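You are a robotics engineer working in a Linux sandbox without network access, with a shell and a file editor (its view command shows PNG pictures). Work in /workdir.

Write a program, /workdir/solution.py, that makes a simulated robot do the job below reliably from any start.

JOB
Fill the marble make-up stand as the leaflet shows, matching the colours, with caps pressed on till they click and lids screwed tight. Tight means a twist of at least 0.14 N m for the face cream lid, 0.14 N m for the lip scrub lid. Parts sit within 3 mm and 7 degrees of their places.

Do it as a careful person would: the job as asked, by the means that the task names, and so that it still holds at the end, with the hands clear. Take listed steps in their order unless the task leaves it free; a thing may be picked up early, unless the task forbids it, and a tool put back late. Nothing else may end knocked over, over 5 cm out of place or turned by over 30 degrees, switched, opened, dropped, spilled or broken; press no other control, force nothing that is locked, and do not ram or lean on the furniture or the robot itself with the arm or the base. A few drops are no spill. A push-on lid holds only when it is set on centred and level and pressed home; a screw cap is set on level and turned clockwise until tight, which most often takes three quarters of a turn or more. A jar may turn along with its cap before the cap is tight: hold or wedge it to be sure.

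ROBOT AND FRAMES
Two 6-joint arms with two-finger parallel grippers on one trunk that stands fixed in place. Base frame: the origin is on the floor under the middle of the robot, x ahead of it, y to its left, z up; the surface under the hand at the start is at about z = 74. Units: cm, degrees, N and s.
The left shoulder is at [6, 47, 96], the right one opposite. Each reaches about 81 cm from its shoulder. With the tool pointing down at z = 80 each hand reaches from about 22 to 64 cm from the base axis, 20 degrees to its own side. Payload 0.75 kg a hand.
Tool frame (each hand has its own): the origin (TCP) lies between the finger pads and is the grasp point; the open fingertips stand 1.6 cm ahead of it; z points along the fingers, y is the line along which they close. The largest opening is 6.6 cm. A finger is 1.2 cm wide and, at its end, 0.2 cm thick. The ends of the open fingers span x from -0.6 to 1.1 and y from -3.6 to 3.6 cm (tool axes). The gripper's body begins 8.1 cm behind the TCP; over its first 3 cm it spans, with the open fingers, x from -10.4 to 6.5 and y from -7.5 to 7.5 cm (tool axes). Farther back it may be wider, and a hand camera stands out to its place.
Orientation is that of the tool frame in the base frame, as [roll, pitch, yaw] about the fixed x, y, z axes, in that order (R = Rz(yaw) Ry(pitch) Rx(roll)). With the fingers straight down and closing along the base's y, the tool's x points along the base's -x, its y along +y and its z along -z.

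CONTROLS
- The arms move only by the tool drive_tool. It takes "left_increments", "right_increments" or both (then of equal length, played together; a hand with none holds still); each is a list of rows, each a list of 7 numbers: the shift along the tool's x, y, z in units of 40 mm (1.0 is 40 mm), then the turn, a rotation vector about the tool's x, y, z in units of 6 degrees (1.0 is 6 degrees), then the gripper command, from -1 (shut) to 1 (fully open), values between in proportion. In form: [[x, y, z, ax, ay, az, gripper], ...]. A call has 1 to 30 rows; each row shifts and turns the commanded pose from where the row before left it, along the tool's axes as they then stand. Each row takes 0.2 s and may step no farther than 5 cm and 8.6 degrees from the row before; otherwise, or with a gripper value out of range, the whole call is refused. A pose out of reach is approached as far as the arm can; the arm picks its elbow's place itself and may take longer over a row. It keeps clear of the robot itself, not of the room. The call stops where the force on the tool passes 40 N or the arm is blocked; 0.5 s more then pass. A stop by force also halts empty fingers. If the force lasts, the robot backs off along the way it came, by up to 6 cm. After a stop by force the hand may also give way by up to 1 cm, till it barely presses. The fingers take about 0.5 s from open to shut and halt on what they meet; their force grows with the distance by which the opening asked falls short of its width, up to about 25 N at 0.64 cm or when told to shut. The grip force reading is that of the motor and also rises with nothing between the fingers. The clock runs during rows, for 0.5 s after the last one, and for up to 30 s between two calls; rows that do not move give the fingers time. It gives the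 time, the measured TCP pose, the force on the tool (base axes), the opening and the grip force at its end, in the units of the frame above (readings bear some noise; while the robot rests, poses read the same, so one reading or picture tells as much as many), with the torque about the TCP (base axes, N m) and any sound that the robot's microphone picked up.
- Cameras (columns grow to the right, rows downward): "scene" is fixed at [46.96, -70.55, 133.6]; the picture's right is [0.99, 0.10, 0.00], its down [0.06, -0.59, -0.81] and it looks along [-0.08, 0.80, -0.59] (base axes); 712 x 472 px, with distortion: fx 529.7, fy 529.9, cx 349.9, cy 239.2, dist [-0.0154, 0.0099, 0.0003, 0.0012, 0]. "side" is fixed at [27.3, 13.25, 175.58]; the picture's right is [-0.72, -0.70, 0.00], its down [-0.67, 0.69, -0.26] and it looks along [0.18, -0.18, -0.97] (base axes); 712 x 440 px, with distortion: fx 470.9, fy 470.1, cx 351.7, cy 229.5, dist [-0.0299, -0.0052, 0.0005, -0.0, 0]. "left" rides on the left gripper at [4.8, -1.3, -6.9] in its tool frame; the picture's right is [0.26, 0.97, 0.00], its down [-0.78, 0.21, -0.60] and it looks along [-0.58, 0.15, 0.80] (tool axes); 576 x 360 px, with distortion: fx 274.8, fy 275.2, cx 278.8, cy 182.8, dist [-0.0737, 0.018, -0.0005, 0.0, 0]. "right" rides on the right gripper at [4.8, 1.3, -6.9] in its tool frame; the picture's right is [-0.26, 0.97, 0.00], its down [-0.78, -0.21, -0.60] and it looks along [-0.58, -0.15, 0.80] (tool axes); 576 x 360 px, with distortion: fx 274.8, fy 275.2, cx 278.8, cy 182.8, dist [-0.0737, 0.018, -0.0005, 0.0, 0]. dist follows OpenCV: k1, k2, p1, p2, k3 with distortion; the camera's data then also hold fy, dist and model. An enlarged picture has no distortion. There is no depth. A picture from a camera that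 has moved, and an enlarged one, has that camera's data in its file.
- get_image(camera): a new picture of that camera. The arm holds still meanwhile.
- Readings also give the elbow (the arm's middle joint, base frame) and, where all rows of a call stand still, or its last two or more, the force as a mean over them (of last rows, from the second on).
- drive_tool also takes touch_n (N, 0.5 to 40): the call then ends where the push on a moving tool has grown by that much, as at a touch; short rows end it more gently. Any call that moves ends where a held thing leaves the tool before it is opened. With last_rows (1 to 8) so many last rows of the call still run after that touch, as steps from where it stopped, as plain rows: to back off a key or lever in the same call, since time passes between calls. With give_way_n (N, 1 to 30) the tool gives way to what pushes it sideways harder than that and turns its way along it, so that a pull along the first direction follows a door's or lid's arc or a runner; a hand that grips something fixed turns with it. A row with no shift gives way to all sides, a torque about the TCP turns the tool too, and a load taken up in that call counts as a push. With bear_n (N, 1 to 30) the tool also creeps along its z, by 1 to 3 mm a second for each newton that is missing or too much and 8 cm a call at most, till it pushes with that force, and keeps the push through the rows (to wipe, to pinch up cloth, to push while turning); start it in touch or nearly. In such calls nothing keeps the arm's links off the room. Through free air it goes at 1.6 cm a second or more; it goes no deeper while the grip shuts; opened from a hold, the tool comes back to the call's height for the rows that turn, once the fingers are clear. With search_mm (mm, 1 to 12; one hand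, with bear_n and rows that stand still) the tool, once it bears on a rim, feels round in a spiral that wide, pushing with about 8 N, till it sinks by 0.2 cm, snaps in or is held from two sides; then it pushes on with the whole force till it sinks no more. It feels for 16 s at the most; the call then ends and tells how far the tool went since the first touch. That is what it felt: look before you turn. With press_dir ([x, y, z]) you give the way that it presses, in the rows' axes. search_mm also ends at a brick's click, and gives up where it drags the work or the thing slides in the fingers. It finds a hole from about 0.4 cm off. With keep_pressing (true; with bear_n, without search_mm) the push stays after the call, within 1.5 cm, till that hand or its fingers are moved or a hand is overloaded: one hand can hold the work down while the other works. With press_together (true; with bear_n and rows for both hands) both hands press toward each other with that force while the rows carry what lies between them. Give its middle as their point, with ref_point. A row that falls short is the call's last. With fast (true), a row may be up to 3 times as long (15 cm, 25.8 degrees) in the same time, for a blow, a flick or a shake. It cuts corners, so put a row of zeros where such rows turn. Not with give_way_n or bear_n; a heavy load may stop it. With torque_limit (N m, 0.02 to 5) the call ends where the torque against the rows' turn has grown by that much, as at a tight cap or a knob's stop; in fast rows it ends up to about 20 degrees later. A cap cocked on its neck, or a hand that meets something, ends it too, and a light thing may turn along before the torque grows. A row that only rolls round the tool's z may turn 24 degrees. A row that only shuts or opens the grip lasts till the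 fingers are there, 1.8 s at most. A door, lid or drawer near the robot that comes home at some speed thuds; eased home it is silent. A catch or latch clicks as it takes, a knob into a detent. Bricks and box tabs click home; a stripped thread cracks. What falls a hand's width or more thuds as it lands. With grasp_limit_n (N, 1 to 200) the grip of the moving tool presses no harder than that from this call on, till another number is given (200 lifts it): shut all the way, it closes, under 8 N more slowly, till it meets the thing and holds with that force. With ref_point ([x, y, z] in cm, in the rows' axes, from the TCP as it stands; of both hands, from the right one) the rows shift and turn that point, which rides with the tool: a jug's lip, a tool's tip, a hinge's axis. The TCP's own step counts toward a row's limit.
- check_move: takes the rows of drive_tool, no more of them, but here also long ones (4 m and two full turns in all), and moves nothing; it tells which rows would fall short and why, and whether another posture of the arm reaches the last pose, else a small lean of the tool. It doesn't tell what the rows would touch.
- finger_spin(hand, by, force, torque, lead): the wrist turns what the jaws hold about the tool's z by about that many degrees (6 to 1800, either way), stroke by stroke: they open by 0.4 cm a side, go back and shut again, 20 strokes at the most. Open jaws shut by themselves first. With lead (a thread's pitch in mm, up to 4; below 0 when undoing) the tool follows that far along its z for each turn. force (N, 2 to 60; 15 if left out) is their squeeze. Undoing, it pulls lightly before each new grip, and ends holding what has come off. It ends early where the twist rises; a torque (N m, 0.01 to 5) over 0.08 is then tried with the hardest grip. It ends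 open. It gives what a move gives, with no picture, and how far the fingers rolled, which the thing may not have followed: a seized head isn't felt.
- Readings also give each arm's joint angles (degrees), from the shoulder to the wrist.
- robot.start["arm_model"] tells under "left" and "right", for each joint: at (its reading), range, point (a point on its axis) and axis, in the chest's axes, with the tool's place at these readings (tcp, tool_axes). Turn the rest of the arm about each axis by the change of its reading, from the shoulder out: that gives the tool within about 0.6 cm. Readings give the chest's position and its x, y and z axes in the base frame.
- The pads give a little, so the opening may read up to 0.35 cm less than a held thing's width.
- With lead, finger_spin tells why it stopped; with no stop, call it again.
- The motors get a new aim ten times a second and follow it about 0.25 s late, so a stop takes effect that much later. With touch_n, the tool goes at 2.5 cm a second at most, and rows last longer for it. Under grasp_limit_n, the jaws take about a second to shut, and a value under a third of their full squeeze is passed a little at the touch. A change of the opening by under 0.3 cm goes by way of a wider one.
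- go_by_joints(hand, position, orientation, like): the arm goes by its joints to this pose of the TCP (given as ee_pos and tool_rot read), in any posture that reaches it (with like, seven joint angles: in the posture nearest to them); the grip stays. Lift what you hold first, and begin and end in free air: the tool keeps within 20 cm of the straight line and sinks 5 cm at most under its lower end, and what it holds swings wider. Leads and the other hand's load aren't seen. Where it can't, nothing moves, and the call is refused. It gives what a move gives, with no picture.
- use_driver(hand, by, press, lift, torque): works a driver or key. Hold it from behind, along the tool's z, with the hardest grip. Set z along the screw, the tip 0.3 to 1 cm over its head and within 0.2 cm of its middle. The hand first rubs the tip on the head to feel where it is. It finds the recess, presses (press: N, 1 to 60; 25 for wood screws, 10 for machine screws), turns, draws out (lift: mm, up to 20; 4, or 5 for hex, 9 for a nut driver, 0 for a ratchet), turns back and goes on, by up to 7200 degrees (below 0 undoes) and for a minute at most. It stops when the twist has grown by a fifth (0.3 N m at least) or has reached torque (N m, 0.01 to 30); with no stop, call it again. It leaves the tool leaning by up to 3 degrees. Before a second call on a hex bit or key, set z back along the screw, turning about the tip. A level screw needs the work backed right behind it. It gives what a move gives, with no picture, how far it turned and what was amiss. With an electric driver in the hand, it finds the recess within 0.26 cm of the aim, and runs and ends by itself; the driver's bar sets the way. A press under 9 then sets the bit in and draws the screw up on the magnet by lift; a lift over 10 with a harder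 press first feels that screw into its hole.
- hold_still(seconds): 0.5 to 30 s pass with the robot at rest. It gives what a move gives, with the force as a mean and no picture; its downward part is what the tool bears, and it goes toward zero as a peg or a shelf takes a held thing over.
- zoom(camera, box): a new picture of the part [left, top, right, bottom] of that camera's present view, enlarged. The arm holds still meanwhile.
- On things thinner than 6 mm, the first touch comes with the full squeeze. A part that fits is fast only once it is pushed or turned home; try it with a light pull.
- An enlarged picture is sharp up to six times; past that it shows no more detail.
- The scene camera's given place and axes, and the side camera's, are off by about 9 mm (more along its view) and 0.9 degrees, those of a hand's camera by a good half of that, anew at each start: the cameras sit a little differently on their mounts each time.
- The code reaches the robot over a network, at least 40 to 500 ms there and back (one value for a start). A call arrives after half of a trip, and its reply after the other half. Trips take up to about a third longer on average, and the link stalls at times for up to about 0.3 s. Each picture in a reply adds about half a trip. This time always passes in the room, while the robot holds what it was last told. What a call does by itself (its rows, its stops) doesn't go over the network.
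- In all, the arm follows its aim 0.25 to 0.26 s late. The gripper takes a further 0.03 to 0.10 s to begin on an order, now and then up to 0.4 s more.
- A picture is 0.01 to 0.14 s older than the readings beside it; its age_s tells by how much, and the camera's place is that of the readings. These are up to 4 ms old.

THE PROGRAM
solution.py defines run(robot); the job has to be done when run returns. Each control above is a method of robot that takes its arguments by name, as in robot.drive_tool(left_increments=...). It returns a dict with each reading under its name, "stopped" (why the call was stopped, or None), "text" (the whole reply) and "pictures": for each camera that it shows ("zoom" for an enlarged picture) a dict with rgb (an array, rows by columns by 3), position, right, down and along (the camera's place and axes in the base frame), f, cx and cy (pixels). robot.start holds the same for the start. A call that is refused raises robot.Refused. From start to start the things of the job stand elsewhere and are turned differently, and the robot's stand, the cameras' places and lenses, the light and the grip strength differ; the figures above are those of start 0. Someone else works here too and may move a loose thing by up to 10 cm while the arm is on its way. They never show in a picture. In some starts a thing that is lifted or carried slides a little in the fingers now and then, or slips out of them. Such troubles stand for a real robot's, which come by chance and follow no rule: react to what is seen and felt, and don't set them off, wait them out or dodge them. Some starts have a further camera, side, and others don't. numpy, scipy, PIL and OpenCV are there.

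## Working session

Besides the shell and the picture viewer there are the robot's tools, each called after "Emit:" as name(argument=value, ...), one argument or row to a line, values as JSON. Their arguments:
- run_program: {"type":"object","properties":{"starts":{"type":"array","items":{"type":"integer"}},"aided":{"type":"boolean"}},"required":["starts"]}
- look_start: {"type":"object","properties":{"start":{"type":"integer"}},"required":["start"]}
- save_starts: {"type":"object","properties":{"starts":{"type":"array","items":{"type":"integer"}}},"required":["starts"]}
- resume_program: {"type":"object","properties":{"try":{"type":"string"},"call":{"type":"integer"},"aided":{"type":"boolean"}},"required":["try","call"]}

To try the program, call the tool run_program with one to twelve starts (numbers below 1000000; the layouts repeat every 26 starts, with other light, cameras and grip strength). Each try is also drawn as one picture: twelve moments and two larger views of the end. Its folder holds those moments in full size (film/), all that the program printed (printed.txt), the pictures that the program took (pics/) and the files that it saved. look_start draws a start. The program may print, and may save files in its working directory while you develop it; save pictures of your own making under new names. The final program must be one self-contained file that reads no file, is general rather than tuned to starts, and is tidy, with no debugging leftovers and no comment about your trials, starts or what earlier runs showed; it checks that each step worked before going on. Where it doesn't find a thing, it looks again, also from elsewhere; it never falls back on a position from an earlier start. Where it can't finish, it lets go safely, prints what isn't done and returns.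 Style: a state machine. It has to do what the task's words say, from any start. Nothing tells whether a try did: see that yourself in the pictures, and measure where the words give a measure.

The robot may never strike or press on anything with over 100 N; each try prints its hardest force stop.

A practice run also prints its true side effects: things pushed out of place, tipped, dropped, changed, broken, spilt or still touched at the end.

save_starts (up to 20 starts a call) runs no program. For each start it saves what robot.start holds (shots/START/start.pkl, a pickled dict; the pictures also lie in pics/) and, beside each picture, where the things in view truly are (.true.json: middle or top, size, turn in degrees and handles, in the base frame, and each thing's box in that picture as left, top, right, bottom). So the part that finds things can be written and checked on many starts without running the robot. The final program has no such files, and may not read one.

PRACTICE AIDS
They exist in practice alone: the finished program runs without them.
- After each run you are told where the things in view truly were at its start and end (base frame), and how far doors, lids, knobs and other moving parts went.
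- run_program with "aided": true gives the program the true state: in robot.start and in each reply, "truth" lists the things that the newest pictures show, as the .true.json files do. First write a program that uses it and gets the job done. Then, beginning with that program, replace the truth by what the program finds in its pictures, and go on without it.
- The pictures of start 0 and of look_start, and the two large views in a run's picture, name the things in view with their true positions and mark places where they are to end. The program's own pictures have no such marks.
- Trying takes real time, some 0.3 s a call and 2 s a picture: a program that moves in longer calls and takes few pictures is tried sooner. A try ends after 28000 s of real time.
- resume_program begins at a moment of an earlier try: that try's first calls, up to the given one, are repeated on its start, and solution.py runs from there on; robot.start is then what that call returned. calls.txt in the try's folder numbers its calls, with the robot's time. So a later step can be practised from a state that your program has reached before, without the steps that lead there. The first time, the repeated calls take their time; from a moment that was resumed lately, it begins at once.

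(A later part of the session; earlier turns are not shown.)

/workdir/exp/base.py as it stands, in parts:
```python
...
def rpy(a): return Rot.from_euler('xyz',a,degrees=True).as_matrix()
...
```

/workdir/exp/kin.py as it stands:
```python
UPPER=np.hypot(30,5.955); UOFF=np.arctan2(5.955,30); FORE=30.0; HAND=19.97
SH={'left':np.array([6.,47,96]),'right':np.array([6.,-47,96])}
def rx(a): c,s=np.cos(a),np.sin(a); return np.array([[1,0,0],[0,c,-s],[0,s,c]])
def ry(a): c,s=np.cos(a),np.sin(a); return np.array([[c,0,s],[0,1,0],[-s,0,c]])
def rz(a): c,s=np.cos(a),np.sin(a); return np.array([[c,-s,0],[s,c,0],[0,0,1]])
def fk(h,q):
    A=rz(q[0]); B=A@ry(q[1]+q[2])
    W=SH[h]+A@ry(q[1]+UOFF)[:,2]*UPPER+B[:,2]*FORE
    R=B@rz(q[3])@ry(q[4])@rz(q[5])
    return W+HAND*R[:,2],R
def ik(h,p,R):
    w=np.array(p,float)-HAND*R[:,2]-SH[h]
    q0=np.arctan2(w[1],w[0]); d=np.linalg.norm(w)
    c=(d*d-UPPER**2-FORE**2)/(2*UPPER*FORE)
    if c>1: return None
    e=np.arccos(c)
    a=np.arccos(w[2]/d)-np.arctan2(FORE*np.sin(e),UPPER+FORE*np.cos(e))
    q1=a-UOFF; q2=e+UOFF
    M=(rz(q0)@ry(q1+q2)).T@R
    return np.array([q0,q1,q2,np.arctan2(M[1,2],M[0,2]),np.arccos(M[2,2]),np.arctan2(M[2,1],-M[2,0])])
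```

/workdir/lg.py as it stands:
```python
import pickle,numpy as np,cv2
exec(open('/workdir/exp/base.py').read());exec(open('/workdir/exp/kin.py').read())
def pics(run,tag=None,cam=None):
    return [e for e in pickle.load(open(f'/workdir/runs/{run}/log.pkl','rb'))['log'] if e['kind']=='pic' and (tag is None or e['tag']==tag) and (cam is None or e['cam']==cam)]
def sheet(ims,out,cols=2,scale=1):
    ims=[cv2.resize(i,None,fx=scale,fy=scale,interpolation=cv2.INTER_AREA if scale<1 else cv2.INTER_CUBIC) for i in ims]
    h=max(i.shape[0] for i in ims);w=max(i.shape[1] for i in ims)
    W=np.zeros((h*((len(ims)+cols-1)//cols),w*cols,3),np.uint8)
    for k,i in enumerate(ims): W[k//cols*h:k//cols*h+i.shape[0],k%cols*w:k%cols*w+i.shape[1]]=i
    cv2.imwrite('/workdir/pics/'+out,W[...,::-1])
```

View /workdir/pics/a.png

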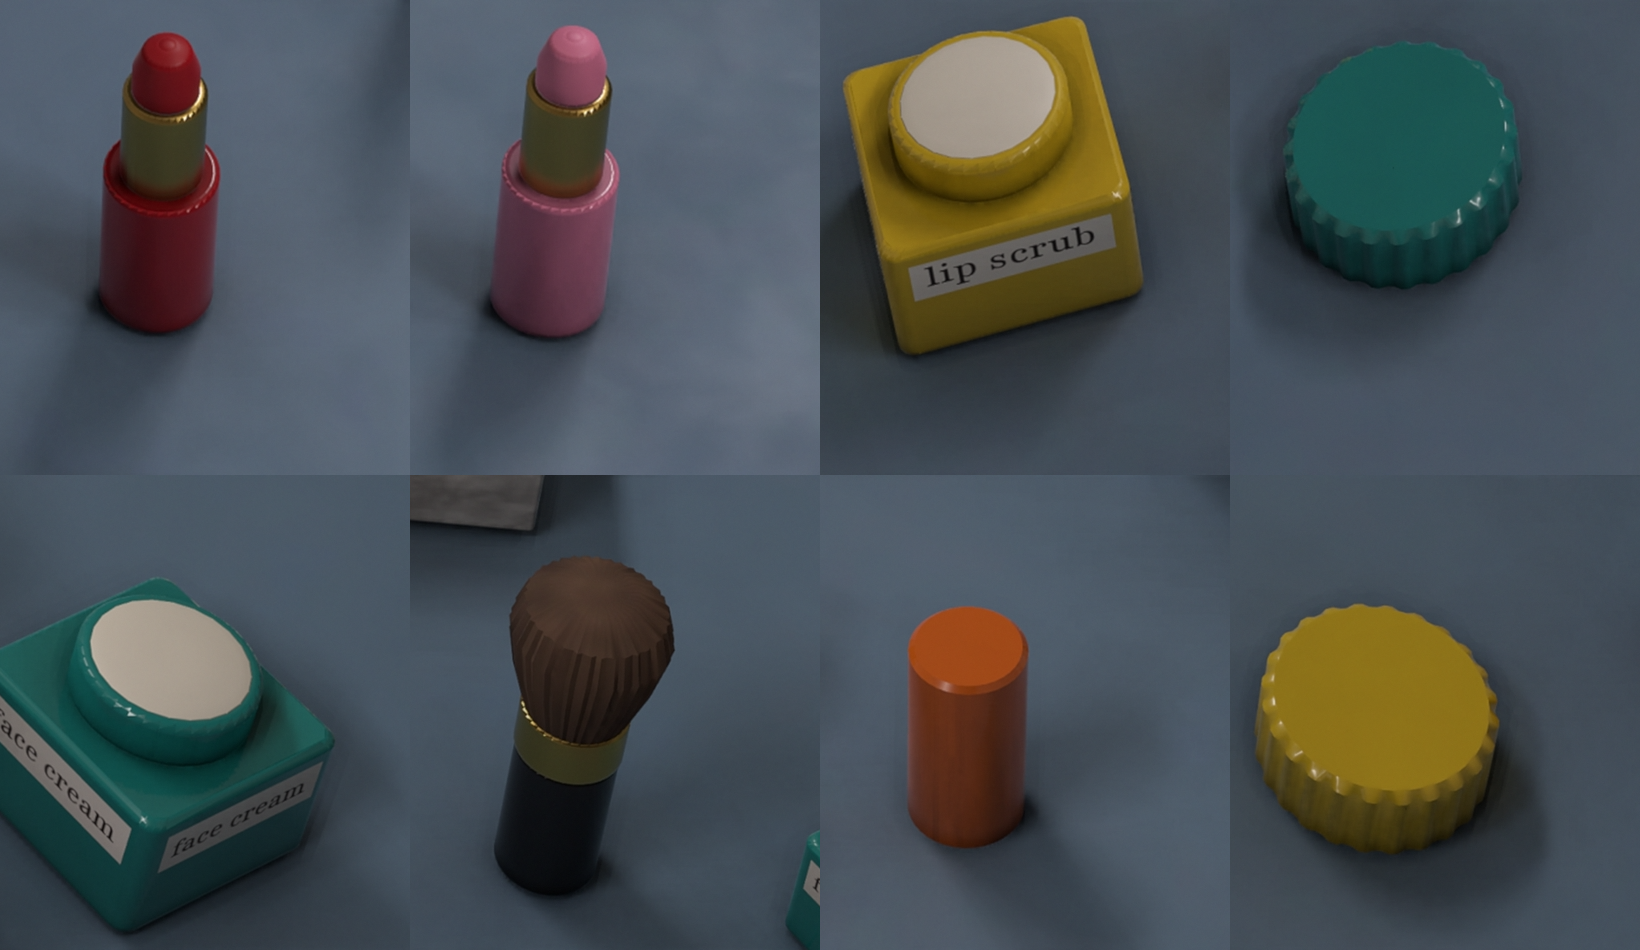

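View /workdir/pics/b.png

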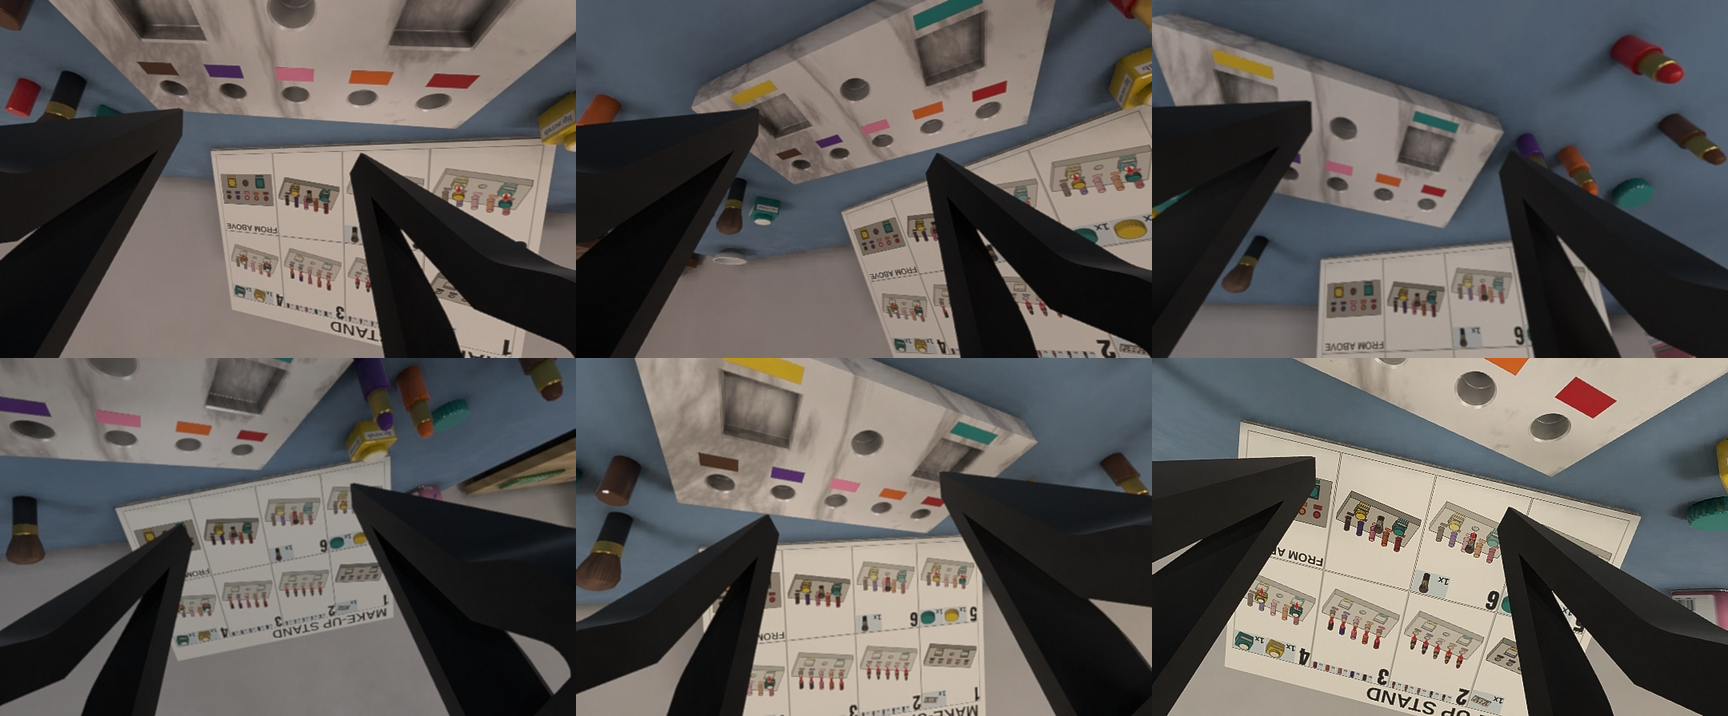

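```bash
cd /workdir; cat > an3.py <<'E'
from lg import *
from scipy.optimize import least_squares
from scipy.ndimage import map_coordinates
LAB={'red':(-10,1.6,2.6,1.3),'orange':(-5,1.6,2.6,1.3),'pink':(0,1.6,2.6,1.3),'purple':(5,1.6,2.6,1.3),'brown':(10,1.6,2.6,1.3),'teal':(-7.5,-6.4,4,1),'yellow':(7.5,-6.4,4,1)}
def T_(R,p): T=np.eye(4);T[:3,:3]=R;T[:3,3]=p;return T
def camT(p):
    U,_,V=np.linalg.svd(np.c_[p['right'],p['down'],p['along']]); return T_(U@V,p['position'])
def xf(T,X): return X@T[:3,:3].T+T[:3,3]
def proj(p,X): return X[...,:2]/X[...,2:]*p['f']+[p['cx'],p['cy']]
def se3(v): return T_(Rot.from_rotvec(v[3:]).as_matrix(),v[:3])
def standT(e):
    t=[t for t in e['truth'] if 'stand' in t['name']][0]
    return T_(rz(np.radians(t['yaw'])),[t['centre'][0],t['centre'][1],77])
def blobs(rgb):
    hsv=cv2.cvtColor(rgb.astype(np.float32)/255,cv2.COLOR_RGB2HSV);H,S,V=hsv.transpose(2,0,1)
    marble=(S<.3)&(V>.3)&((H<60)|(H>300)|(S<.1))
    M={'red':((H>345)|(H<8))&(S>.6),'orange':(H>10)&(H<32)&(S>.68)&(V>.45),'pink':(H>320)&(H<352)&(S>.33)&(S<.6)&(V>.4),'purple':(H>255)&(H<300)&(S>.4),'brown':(H>8)&(H<35)&(S>.45)&(V<.42)&(V>.14),'teal':(H>150)&(H<185)&(S>.45),'yellow':(H>38)&(H<58)&(S>.6)}
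    out={}
    for c,m in M.items():
        n,l,st,ce=cv2.connectedComponentsWithStats(m.astype(np.uint8))
        for i in range(1,n):
            if st[i,4]<25: continue
            b=(l==i).astype(np.uint8); ring=(cv2.dilate(b,np.ones((9,9)))>0)&~(cv2.dilate(b,np.ones((5,5)))>0)
            if marble[ring].mean()>.7 and st[i,4]>out.get(c,(0,))[0]: out[c]=(st[i,4],ce[i])
    return {c:v[1] for c,v in out.items()}
def label_pts(L=LAB):
    P=[];N=[];I=[]
    for k,(c,(u,v,w,h)) in enumerate(L.items()):
        for j,(n,half,ln) in enumerate((((1,0),w/2,h),((-1,0),w/2,h),((0,1),h/2,w),((0,-1),h/2,w))):
            for t in np.linspace(-ln/2+.2,ln/2-.2,int(ln*3)):
                P.append([u+n[0]*half+n[1]*t,v+n[1]*half+n[0]*t,0]);N.append([*n,0]);I.append(k*4+j)
    return np.array(P),np.array(N,float),np.array(I)
def measure(p,T,P,N,w):
    img=p['rgb'].astype(np.float32)
    u=proj(p,xf(T,P)); t=proj(p,xf(T,P+.01*np.cross(N,[0,0,1])))-u; t/=np.linalg.norm(t,axis=1)[:,None]
    n=np.c_[t[:,1],-t[:,0]]; n*=np.sign(((proj(p,xf(T,P+.01*N))-u)*n).sum(1))[:,None]
    s=np.arange(-w-2,w+2.01,.5); G=u[:,None]+s[None,:,None]*n[:,None]
    prof=cv2.remap(img,G[...,0].astype(np.float32),G[...,1].astype(np.float32),cv2.INTER_LINEAR,borderMode=cv2.BORDER_REPLICATE)
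    g=(prof[:,2:]-prof[:,:-2]).sum(2); k=np.argmax(g[:,3:-3],1)+3
    idx=k[:,None]+np.arange(-3,4); gw=np.maximum(np.take_along_axis(g,idx,1)-0.15*g[np.arange(len(k)),k][:,None],0)
    off=(gw*s[1:-1][idx]).sum(1)/(gw.sum(1)+1e-9)
    ins=prof[np.arange(len(k)),np.maximum(k-3,0)]; outs=prof[np.arange(len(k)),np.minimum(k+5,len(s)-1)]
    ok=(g[np.arange(len(k)),k]>25)&(u[:,0]>4)&(u[:,1]>4)&(u[:,0]<img.shape[1]-5)&(u[:,1]<img.shape[0]-5)&(ins.max(1)-ins.min(1)>20)&(outs.min(1)>60)
    return u+off[:,None]*n,n,ok
def fit(e,L=LAB):
    p=e['pic'];T=np.linalg.inv(camT(p))@standT(e);b=blobs(p['rgb'])
    X=np.array([[*LAB[c][:2],0] for c in b]);U=np.array(list(b.values()))
    if len(b)<3: return None
    r=least_squares(lambda v:np.r_[(proj(p,xf(se3(v)@T,X))-U).ravel(),v[:3]/1,v[3:]/.08],np.zeros(6),loss='soft_l1');T=se3(r.x)@T
    P,N,I=label_pts(L)
    for w in (4,3,2,2):
        m,n,ok=measure(p,T,P,N,w*max(1,p['f']/1500))
        if ok.sum()<40: return None
        r=least_squares(lambda v:((proj(p,xf(se3(v)@T,P[ok]))-m[ok])*n[ok]).sum(1),np.zeros(6),loss='cauchy',f_scale=.3);T=se3(r.x)@T
    cov=np.linalg.inv(r.jac.T@r.jac)*.2**2
    return dict(T=T,m=m,n=n,ok=ok,res=r.fun,cov=cov,e=e)
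if __name__=='__main__':
    out={}
    for run in ('005_start0','005_start4','005_start8'):
        for h in ('left','right'):
            F=[f for f in (fit(e) for e in pics(run,cam=h) if e['tag']!='finger') if f]
            out[run,h]=F; print(run,h,len(F),np.median([np.median(np.abs(f['res'])) for f in F]),np.median([np.median(f['res']) for f in F]))
    pickle.dump(out,open('fits.pkl','wb'))
    P,N,I=label_pts(); acc=[[] for i in range(28)]
    for F in out.values():
        for f in F:
            p=f['e']['pic'];Ti=np.linalg.inv(f['T']);d=np.c_[(f['m']-[p['cx'],p['cy']])/p['f'],np.ones(len(P))]@Ti[:3,:3].T
            X=Ti[:3,3]-d*(Ti[2,3]/d[:,2])[:,None]; off=((X-P)*N).sum(1)
            for i,o,k in zip(I,off,f['ok']):
                if k: acc[i].append(o)
    a=np.array([np.median(x) for x in acc]).reshape(7,4)*10
    print('mm: du dv dw dh');print(np.c_[(a[:,0]-a[:,1])/2,(a[:,2]-a[:,3])/2,a[:,0]+a[:,1],a[:,2]+a[:,3]])
E
python3 an3.py
```

```text
005_start0 left 22 0.09005399254538268 0.033270026137725964
005_start0 right 18 0.09141636536050117 -0.04523822747070612
005_start4 left 21 0.14032947205416152 0.10674861001732686
005_start4 right 20 0.14140338237345557 0.11469698620962203
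005_start8 left 23 0.09459271768959676 -0.04825284098628266
005_start8 right 23 0.1262054027996444 0.06731216487847842
mm: du dv dw dh
[[ 0.04  0.06 -0.13 -0.29]
 [ 0.07  0.04 -0.14 -0.12]
 [ 1.41 -0.01  2.72  0.19]
 [ 0.01  0.01 -0.27 -0.24]
 [-0.06  0.   -0.18 -0.16]
 [-0.05 -0.02  0.04  0.  ]
 [ 0.1   0.02  0.26  0.2 ]]
```

```bash
cd /workdir; cat > an4.py <<'E'
from an3 import *
out=pickle.load(open('fits.pkl','rb'))
for (run,h),F in out.items():
    if run!='005_start4' : continue
    print(run,h)
    for f in F:
        e=f['e'];r=e['r'];Tt=T_(rpy(r[h+'_tool_rot']),r[h+'_ee_pos']);mount=np.linalg.inv(Tt)@camT(e['pic'])
        Tc=standT(e)@np.linalg.inv(f['T']);Tr=Tc@np.linalg.inv(mount);q=ik(h,Tt[:3,3],Tt[:3,:3]);A=rz(q[0])
        print(e['tag'],np.degrees(q).round(0),'dp',A.T@(Tr[:3,3]-Tt[:3,3]),'dr',A.T@np.degrees(Rot.from_matrix(Tr[:3,:3]@Tt[:3,:3].T).as_rotvec()),'sd',np.degrees(np.sqrt(np.diag(f['cov'])[3:].sum())).round(2))
    print(mount)
E
python3 an4.py
```

```text
005_start4 left
stand [-47.  37.  70.   3.  64.  -2.] dp [ 0.46  1.4  -0.78] dr [-0.17  2.64 -0.68] sd 0.15
stand [-52.  30.  82.  13.  48. -18.] dp [ 0.39  1.71 -0.8 ] dr [ 0.07  2.47 -0.24] sd 0.1
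stand [-47.  27.  92.  14.  38. -20.] dp [ 0.55  1.68 -0.76] dr [ 0.16  2.58 -0.23] sd 0.11
stand [-48.  29.  77.   5.  66. -38.] dp [-0.07  1.53 -0.76] dr [ 0.03  2.92 -0.46] sd 0.16
stand [-53.  32.  74.   8.  63. -44.] dp [-0.22  1.64 -0.85] dr [-0.05  2.7  -0.42] sd 0.15
stand [-40.  44.  51.  -0.  76.   2.] dp [ 0.5   1.04 -0.81] dr [ 0.62  2.45 -0.58] sd 0.26
stand [-50.  23. 108.  30.  15. -45.] dp [ 0.63  1.93 -0.8 ] dr [0.58 2.34 0.26] sd 0.09
stand [-52.  36.  82.   4.  31. -10.] dp [ 0.64  1.47 -0.88] dr [ 0.1   2.34 -0.47] sd 0.17
stand [-57.  36.  79.  22.  40. -43.] dp [ 0.1   1.92 -0.8 ] dr [0.22 2.36 0.08] sd 0.07
stand [-51.  52.  46.   1.  51. -12.] dp [ 0.32  1.41 -0.9 ] dr [-0.3   1.8  -1.14] sd 0.43
stand [-46.  43.  63.   8.  46.  -2.] dp [ 0.61  1.38 -0.9 ] dr [ 0.19  1.47 -0.67] sd 0.38
hyst [-50.  32.  86.  12.  39. -25.] dp [ 0.37  1.71 -0.86] dr [ 0.12  2.44 -0.31] sd 0.08
hyst [-50.  32.  86.  12.  39. -25.] dp [ 0.38  1.68 -0.86] dr [ 0.12  2.54 -0.22] sd 0.08
hyst [-50.  32.  86.  12.  39. -25.] dp [ 0.38  1.69 -0.85] dr [ 0.11  2.5  -0.27] sd 0.08
hyst [-50.  32.  86.  11.  39. -24.] dp [ 0.39  1.69 -0.87] dr [ 0.13  2.46 -0.32] sd 0.08
hyst [-49.  32.  86.  11.  39. -24.] dp [ 0.39  1.68 -0.86] dr [ 0.13  2.48 -0.39] sd 0.09
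hyst [-49.  32.  86.  11.  39. -24.] dp [ 0.4   1.68 -0.86] dr [ 0.12  2.51 -0.33] sd 0.09
hyst [-50.  32.  86.  11.  39. -24.] dp [ 0.4   1.67 -0.84] dr [ 0.09  2.5  -0.33] sd 0.08
hyst [-50.  32.  86.  12.  39. -25.] dp [ 0.36  1.69 -0.84] dr [ 0.09  2.48 -0.32] sd 0.08
hyst [-50.  32.  86.  12.  39. -25.] dp [ 0.35  1.69 -0.85] dr [ 0.13  2.42 -0.39] sd 0.08
hyst [-51.  32.  86.  12.  39. -26.] dp [ 0.33  1.7  -0.84] dr [ 0.08  2.44 -0.34] sd 0.09
[[ 0.26 -0.78 -0.58  4.74]
 [ 0.97  0.21  0.15 -1.25]
 [-0.   -0.6   0.8  -6.95]
 [ 0.    0.    0.    1.  ]]
005_start4 right
stand [ 48.  42.  61. -13.  65.  41.] dp [ 0.    0.5  -0.32] dr [0.11 0.64 0.73] sd 0.17
stand [46. 56. 33. -1. 85. -7.] dp [-0.76  0.71 -0.32] dr [-1.17 -0.78  1.19] sd 0.5
stand [50. 52. 43. -1. 85. 26.] dp [-0.14  0.49 -0.11] dr [0.72 0.25 1.12] sd 0.22
stand [47. 49. 48. -1. 80. -3.] dp [-0.5   0.41 -0.19] dr [0.56 0.11 1.14] sd 0.24
stand [ 43.  49.  50.   3.  62. -24.] dp [-0.7   0.31 -0.29] dr [-0.47 -0.33  1.12] sd 0.41
stand [ 57.  25.  93. -36.  37.  54.] dp [ 0.03  0.2  -0.46] dr [-0.4   0.65  0.28] sd 0.1
stand [43. 43. 68.  6. 39.  2.] dp [-0.25  0.42 -0.3 ] dr [-0.2   0.29  0.68] sd 0.2
stand [ 56.  41.  63. -16.  53.  35.] dp [-0.04  0.34 -0.33] dr [-0.1   0.62  0.58] sd 0.22
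stand [53. 48. 53. -2. 77. 26.] dp [-0.12  0.49 -0.16] dr [0.56 0.2  1.13] sd 0.17
stand [ 65.  52.  45. -30.  58.  58.] dp [ 0.12  0.13 -0.32] dr [-0.11  0.82  0.46] sd 0.08
hyst [ 53.  38.  76. -12.  44.  25.] dp [-0.17  0.32 -0.29] dr [0.14 0.42 0.83] sd 0.13
hyst [ 53.  38.  76. -12.  44.  25.] dp [-0.17  0.31 -0.27] dr [0.22 0.45 0.83] sd 0.13
hyst [ 53.  38.  76. -12.  44.  25.] dp [-0.13  0.33 -0.3 ] dr [0.16 0.44 0.83] sd 0.13
hyst [ 54.  38.  76. -12.  44.  25.] dp [-0.15  0.34 -0.3 ] dr [0.14 0.45 0.79] sd 0.12
hyst [ 54.  38.  76. -12.  44.  26.] dp [-0.15  0.34 -0.29] dr [0.19 0.46 0.8 ] sd 0.12
hyst [ 54.  38.  76. -12.  44.  26.] dp [-0.13  0.33 -0.32] dr [0.11 0.43 0.79] sd 0.12
hyst [ 54.  38.  76. -12.  44.  26.] dp [-0.15  0.31 -0.27] dr [0.24 0.47 0.83] sd 0.11
hyst [ 54.  38.  76. -12.  44.  25.] dp [-0.15  0.32 -0.29] dr [0.13 0.42 0.81] sd 0.14
hyst [ 53.  38.  76. -12.  44.  25.] dp [-0.18  0.33 -0.29] dr [0.2  0.48 0.81] sd 0.12
hyst [ 53.  38.  76. -12.  44.  24.] dp [-0.16  0.32 -0.28] dr [0.19 0.47 0.8 ] sd 0.12
[[-0.26 -0.78 -0.58  4.8 ]
 [ 0.97 -0.2  -0.15  1.29]
 [ 0.   -0.6   0.8  -6.97]
 [ 0.    0.    0.    1.  ]]
```

```bash
cd /workdir; cat > an5.py <<'E'
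from an3 import *
out=pickle.load(open('fits.pkl','rb'))
for (run,h),F in out.items():
    print(run,h)
    for f in F[:9:2]:
        p=f['e']['pic'];s=''
        for c,v in list(LAB.items())+[('marble',(-2.5,6.3))]:
            u=proj(p,xf(f['T'],np.array([[v[0],v[1],0]])))[0].round().astype(int)
            s+=str(p['rgb'][u[1],u[0]]).ljust(14) if 0<=u[0]<576 and 0<=u[1]<358 else ' '*14
        x=p['rgb'].reshape(-1,3).astype(float);m=(x[:,2]>x[:,0]*1.15)&(x[:,1]>x[:,0]*1.05)&(x[:,2]>x[:,1]*1.05)&(x[:,2]>45)
        print(s,np.median(x[m],0),int(x.mean()))
p=out['005_start4','left'][0]['e']['pic'];f=out['005_start4','left'][0]
u=proj(p,xf(f['T'],np.array([[0,1.6,0]])))[0].astype(int)
p2=out['005_start8','right'][0]['e']['pic'];u2=proj(p2,xf(out['005_start8','right'][0]['T'],np.array([[0,1.6,0]])))[0].astype(int)
sheet([cv2.resize(q['rgb'][v[1]-25:v[1]+35,v[0]-75:v[0]+75],None,fx=8,fy=8,interpolation=cv2.INTER_NEAREST) for q,v in((p,u),(p2,u2))],'a.png',1)
E
python3 an5.py
```

```text
005_start0 left
[123  28  29] [158  72  28] [160  85 101] [66 34 82]    [61 38 27]    [30 89 82]    [29 26 24]    [158 143 134]  [74. 83. 95.] 77
[155  36  37] [190  87  37] [183  97 115] [80 44 96]    [45 41 38]    [ 42 110 102] [193 152  39] [188 169 159]  [ 87.  97. 110.] 104
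[133  31  32] [175  79  32] [181  97 116] [73 38 88]    [33 30 28]    [37 99 92]    [172 136  33] [181 163 154]  [ 82.  92. 104.] 87
[122  31  30] [150  70  32] [146  79  93] [66 37 79]    [65 43 33]    [30 76 71]    [139 109  29] [160 144 136]  [63. 70. 80.] 74
[136  34  35] [182  85  36] [190 103 121] [77 41 94]    [64 41 29]    [36 85 79]    [160 125  31] [189 171 162]  [76. 86. 97.] 93
005_start0 right
[130  27  27] [161  68  26] [175  89  99] [79 38 86]    [71 41 26]                                [26 22 19]     [82. 88. 96.] 82
[123  33  31] [152  66  29] [172  87  99] [80 40 87]    [75 42 28]    [36 82 71]    [165 122  28] [176 150 136]  [77. 83. 90.] 82
[115  31  28] [145  62  26] [172  86  98] [78 38 86]    [22 18 16]    [19 16 14]    [148 108  25] [168 143 130]  [79. 84. 92.] 73
[126  26  26] [168  71  25] [187  94 107] [83 38 91]                  [34 26 21]    [80 85 92]                   [84. 89. 97.] 89
[129  38  35] [160  71  33] [166  84  94] [78 40 83]    [76 46 29]    [26 27 29]    [173 129  30] [174 147 132]  [77. 82. 89.] 81
005_start4 left
[46 33 34]    [166  78  33] [170  93 113] [68 36 87]    [63 41 29]    [32 90 86]    [30 28 27]    [163 152 146]  [ 76.  89. 103.] 80
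[128  30  32] [154  71  29] [153  83 101] [64 34 81]    [29 27 26]    [32 91 86]    [160 129  32] [150 139 134]  [71. 82. 95.] 86
[123  29  31] [156  72  30] [159  87 106] [59 31 76]    [25 23 23]    [30 83 79]    [149 119  30] [159 148 143]  [71. 83. 97.] 76
[137  43  45] [174  83  39] [167  93 111] [76 45 95]    [30 28 28]    [38 96 92]    [160 129  37] [181 169 163]  [69. 79. 92.] 89
[125  33  34] [163  75  32] [162  90 109] [60 31 78]    [51 33 24]    [29 75 70]    [139 110  28] [163 151 147]  [70. 81. 94.] 81
005_start4 right
[94 23 24]    [120  56  24] [131  72  89] [56 29 77]    [50 32 23]                                [16 17 18]     [57. 70. 83.] 66
[22 23 23]    [118  55  24] [135  76  94] [57 30 78]    [46 30 21]    [15 16 18]    [130 109  26] [126 121 118]  [62. 75. 89.] 63
[106  26  28] [138  65  27] [146  82 101] [63 34 86]                  [21 21 21]                  [138 132 127]  [67. 82. 96.] 76
[31 28 28]    [123  58  25] [135  76  93] [57 30 79]    [52 33 23]    [28 82 79]                  [126 120 116]  [59. 72. 84.] 72
[100  31  32] [126  61  28] [146  83 101] [63 34 85]    [52 34 24]    [18 17 18]    [143 118  30] [145 138 134]  [69. 83. 98.] 69
005_start8 left
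[167  47  46] [211 103  45] [205 116 132] [ 83  48 100] [78 53 38]                                [214 201 184]  [ 95. 110. 119.] 118
[ 89 104 112] [ 96 110 119] [ 93 109 117] [148 135 121] [82 51 34]    [34 57 47]    [108  92  50] [146 134 120]  [ 95. 111. 121.] 115
[156  37  38] [184  87  36] [176  99 112] [77 43 92]    [38 37 33]    [ 39 108  96] [188 155  36] [179 167 153]  [ 83.  96. 104.] 103
[156  39  39] [195  93  36] [198 112 127] [82 46 99]    [36 34 30]    [ 43 111 100] [190 157  37] [199 187 171]  [ 88. 103. 112.] 98
[159  45  42] [198  97  42] [185 105 118] [76 44 91]    [47 47 44]    [33 31 29]    [ 89 103 112] [166 154 141]  [ 90. 104. 113.] 114
005_start8 right
[142  36  37] [171  79  32] [189 104 121] [ 86  45 105] [73 48 34]    [25 23 23]    [47 94 83]    [73 68 61]     [ 87. 100. 111.] 99
[31 33 35]    [175  85  40] [188 106 121] [ 86  48 104] [82 53 37]    [42 95 87]    [180 146  36] [197 182 169]  [ 81.  92. 103.] 97
[133  41  39] [172  81  36] [185 103 118] [ 89  48 107] [80 51 35]    [151 125 103] [169 156 140] [173 159 147]  [ 91. 104. 115.] 108
[128  35  34] [169  80  33] [186 103 118] [ 82  42 100] [75 46 31]    [192 179 164] [149 139 129]                [ 86.  98. 108.] 102
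[134  43  42] [160  77  36] [162  90 102] [77 42 93]    [28 21 17]    [42 95 87]    [165 133  32] [172 159 147]  [ 80.  92. 102.] 78
```

View /workdir/pics/a.png

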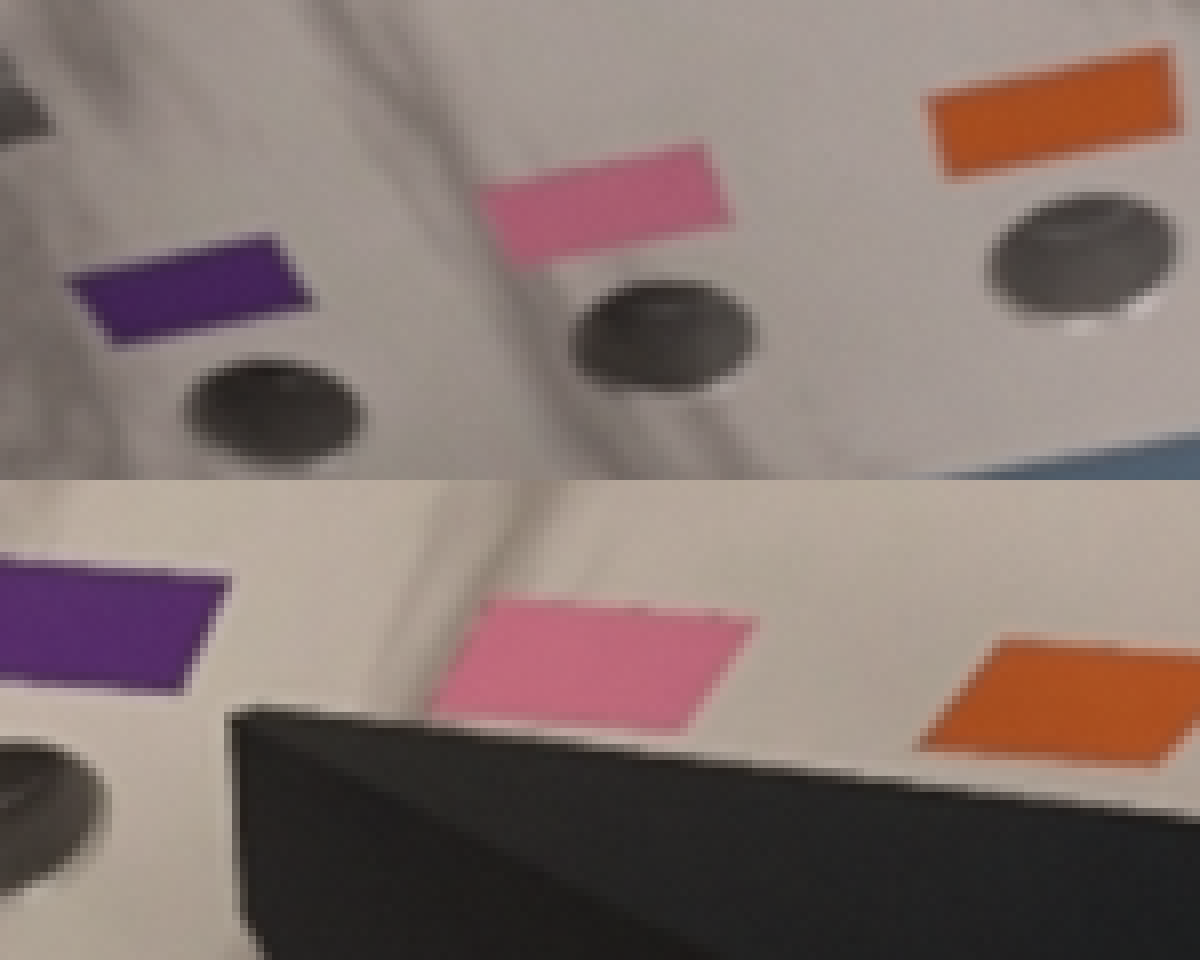

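```bash
cd /workdir; python3 - <<'E'
from lg import *
a=pics('005_start8','finger','left')
print([e['r']['left_opening'] for e in a],a[0]['pic']['f'],a[0]['pic']['cx'],a[0]['pic']['cy'])
def gam(x): return (255*np.clip(x/255*1.6,0,1)**.65).astype(np.uint8)
sheet([gam(a[k]['pic']['rgb']) for k in (0,1,2,3)],'a.png',2,1.5)
E
```

```text
[6.6, 4.99, 3.3, 1.99, 0.0, 6.62] 253.5 278.5 181.5
```

View /workdir/pics/a.png

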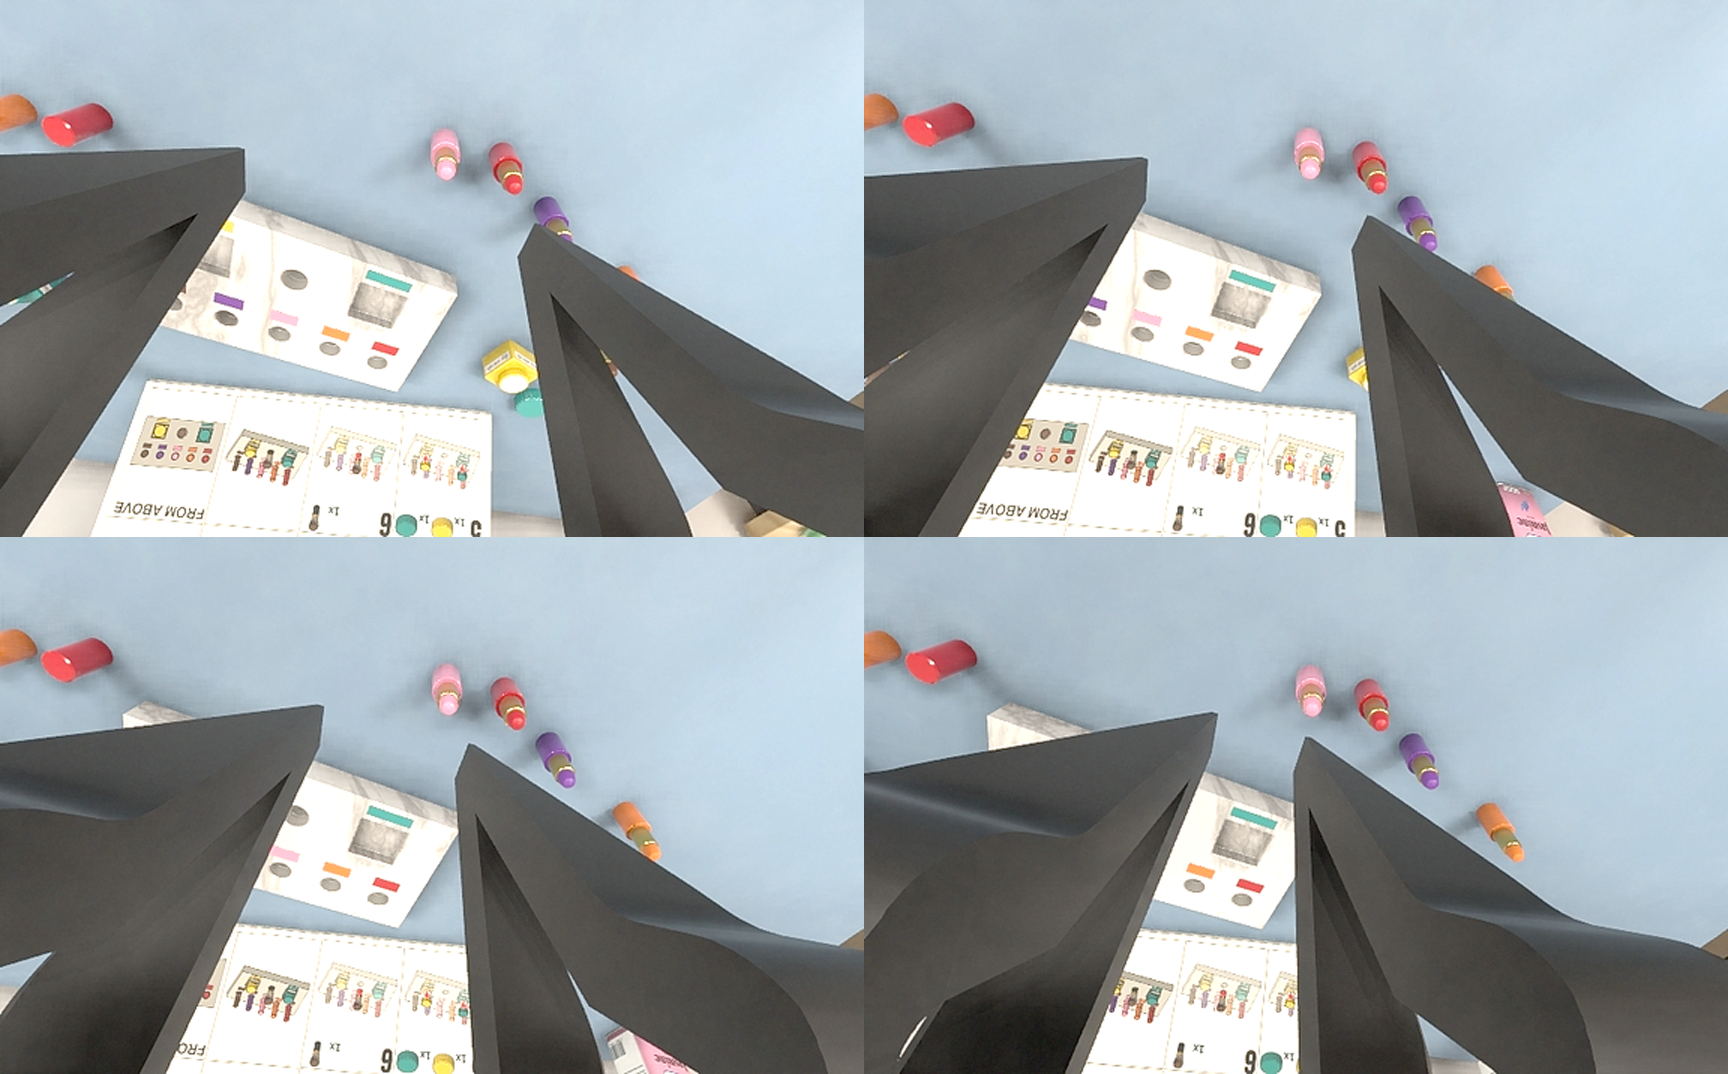

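```bash
cd /workdir; mkdir -p src; cat > src/10_geometry.py <<'E'


# ------------------------------------------------------------------ geometry

UP = np.array([0.0, 0.0, 1.0])


def rot_x(a):
    c, s = np.cos(a), np.sin(a)
    return np.array([[1, 0, 0], [0, c, -s], [0, s, c]])


def rot_y(a):
    c, s = np.cos(a), np.sin(a)
    return np.array([[c, 0, s], [0, 1, 0], [-s, 0, c]])


def rot_z(a):
    c, s = np.cos(a), np.sin(a)
    return np.array([[c, -s, 0], [s, c, 0], [0, 0, 1]])


def rot_vec(v):
    return cv2.Rodrigues(np.asarray(v, float))[0]


def vec_rot(R):
    return Rotation.from_matrix(R).as_rotvec()


def frame(R=None, p=(0, 0, 0)):
    T = np.eye(4)
    if R is not None:
        T[:3, :3] = R
    T[:3, 3] = p
    return T


def twist(v):
    """The frame of a shift v[:3] and a rotation vector v[3:]."""
    return frame(rot_vec(v[3:]), v[:3])


def untwist(T):
    return np.r_[T[:3, 3], vec_rot(T[:3, :3])]


def inverse(T):
    return frame(T[:3, :3].T, -T[:3, :3].T @ T[:3, 3])


def apply(T, points):
    return np.asarray(points, float) @ T[:3, :3].T + T[:3, 3]


def shifted(T, d):
    return frame(T[:3, :3], T[:3, 3] + d)


def turned(T, R, about):
    """The frame T after the rotation R about a point."""
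    return frame(R @ T[:3, :3], about + R @ (T[:3, 3] - about))


def between(A, B, share):
    turn = vec_rot(B[:3, :3] @ A[:3, :3].T)
    return frame(rot_vec(turn * share) @ A[:3, :3], A[:3, 3] + (B[:3, 3] - A[:3, 3]) * share)


def align(a, b):
    """The smallest rotation that takes the unit vector a to b."""
    axis = np.cross(a, b)
    size = norm(axis)
    return rot_vec(axis / size * np.arctan2(size, a @ b)) if size > 1e-9 else np.eye(3)


def wrap(a, period=2 * np.pi):
    return (a + period / 2) % period - period / 2


def heading(v):
    return np.arctan2(v[1], v[0])


def lean(T):
    """Degrees between the frame's z and the vertical."""
    return np.degrees(np.arccos(np.clip(T[2, 2], -1, 1)))


def standing(x, y, z, yaw=0.0):
    return frame(rot_z(yaw), (x, y, z))
E
cat > src/00_head.py <<'E'
import time
import cv2
import numpy as np
from numpy import radians
from numpy.linalg import norm
from scipy.optimize import least_squares
from scipy.spatial.transform import Rotation
E
cat > an6.py <<'E'
from an3 import *
import an3
out=pickle.load(open('fits.pkl','rb'))
def balance(rgb):
    x=rgb.reshape(-1,3)[::7].astype(float);m=(x[:,2]>x[:,0]*1.1)&(x[:,1]>x[:,0]*1.03)&(x[:,2]>x[:,1]*1.03)&(x[:,2]>45)&(x[:,1]<x[:,0]*1.6)
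    return (np.array([80,92,104])/np.median(x[m],0)) if m.mean()>.05 else None
D={};rng=np.random.default_rng(0)
def add(c,img,u):
    u=u.round().astype(int);ok=(u[:,0]>=0)&(u[:,1]>=0)&(u[:,0]<img.shape[1])&(u[:,1]<img.shape[0]);D.setdefault(c,[]).append(img[u[ok,1],u[ok,0]])
def cyl(r,z0,z1,n=60):
    a=rng.uniform(0,6.28,n);return np.c_[r*np.cos(a),r*np.sin(a),rng.uniform(z0,z1,n)]
for (run,h),F in out.items():
    for f in F:
        e=f['e'];p=e['pic'];g=balance(p['rgb'])
        if g is None or np.degrees(np.sqrt(np.diag(f['cov'])[3:].sum()))>.25: continue
        img=p['rgb']*g;W=f['T']@np.linalg.inv(standT(e))
        for c,(u,v,w,hh) in LAB.items(): add(c+' label',img,proj(p,xf(f['T'],np.c_[rng.uniform(-w*.4,w*.4,10)+u,rng.uniform(-hh*.3,hh*.3,10)+v,np.zeros(10)])))
        add('marble',img,proj(p,xf(f['T'],np.c_[rng.uniform(-13,13,100),rng.uniform(-7,7,100),np.zeros(100)])))
        add('table',img,proj(p,xf(W,np.c_[rng.uniform(40,66,200),rng.uniform(-30,40,200),np.full(200,74)])))
        add('black',img,np.c_[rng.uniform(0,170,50),rng.uniform(130,250,50)])
        for t in e['truth']:
            n=t['name'];o=np.array([*t['centre'][:2],74]);c=n.split()[0]
            if xf(W,o)[2]<5 or xf(W,o)[2]>35: continue
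            parts={'lipstick':[(c,.8,.4,2.5),('gold',.55,3.7,4.5),(c,.3,5.6,6.)],'cap':[(c,.8,.4,3.6)],'pot':[({'face':'teal','lip':'yellow'}.get(c),2,.3,1.2),({'face':'teal','lip':'yellow'}.get(c),1.9,2.7,2.8),('white',.8,3.7,3.7)],'lid':[({'face':'teal','lip':'yellow'}.get(c),1.6,.3,1.3)],'brush':[('handle',.8,.4,3),('bristle',1,5.8,7.6)]}.get(n.split()[-1],[])
            for c,r,a,b in parts: add(c,img,proj(p,xf(W,o+cyl(r,a,b))))
D={c:np.vstack(v) for c,v in D.items()};pickle.dump(D,open('cols.pkl','wb'))
import matplotlib;matplotlib.use('Agg');import matplotlib.pyplot as plt
E
python3 an6.py 2>&1 | tail -2; python3 - <<'E'
import pickle,numpy as np,cv2
D=pickle.load(open('/workdir/cols.pkl','rb'))
im=np.full((900,1800,3),235,np.uint8)
for c,x in D.items():
    x=x[np.random.default_rng(0).permutation(len(x))[:1500]];l=np.log(x+8);a=l[:,0]-l[:,1];b=l[:,2]-l[:,1];v=np.log(x.max(1)+8)
    for A,B,V,X in zip(a,b,v,x):
        col=tuple(float(min(255,k*1.3)) for k in X[::-1])
        cv2.circle(im,(int(400+A*270),int(400-B*270)),1,col,-1);cv2.circle(im,(int(1300+A*270),int(880-(V-2.8)*300)),1,col,-1)
    print(c,len(x),np.median(x,0).round())
cv2.imwrite('/workdir/pics/a.png',im)
E
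```

```text
    ^^^^^^^^^^^^^^^^^
ModuleNotFoundError: No module named 'matplotlib'
red label 1120 [133.  39.  39.]
orange label 1130 [172.  83.  37.]
pink label 1130 [177.  98. 115.]
purple label 1130 [75. 41. 92.]
brown label 1118 [67. 44. 32.]
teal label 1043 [34. 90. 83.]
yellow label 1039 [173. 139.  34.]
marble 1500 [154. 139. 129.]
table 1500 [81. 88. 95.]
black 1500 [31. 31. 29.]
red 1500 [64. 24. 25.]
gold 1500 [27. 26. 25.]
orange 1500 [24. 23. 23.]
pink 1500 [23. 23. 26.]
purple 1500 [28. 24. 26.]
brown 1500 [33. 28. 26.]
yellow 1500 [31. 30. 27.]
white 1500 [34. 32. 30.]
teal 1500 [28. 55. 52.]
handle 1500 [22. 23. 24.]
bristle 1500 [29. 29. 29.]
```

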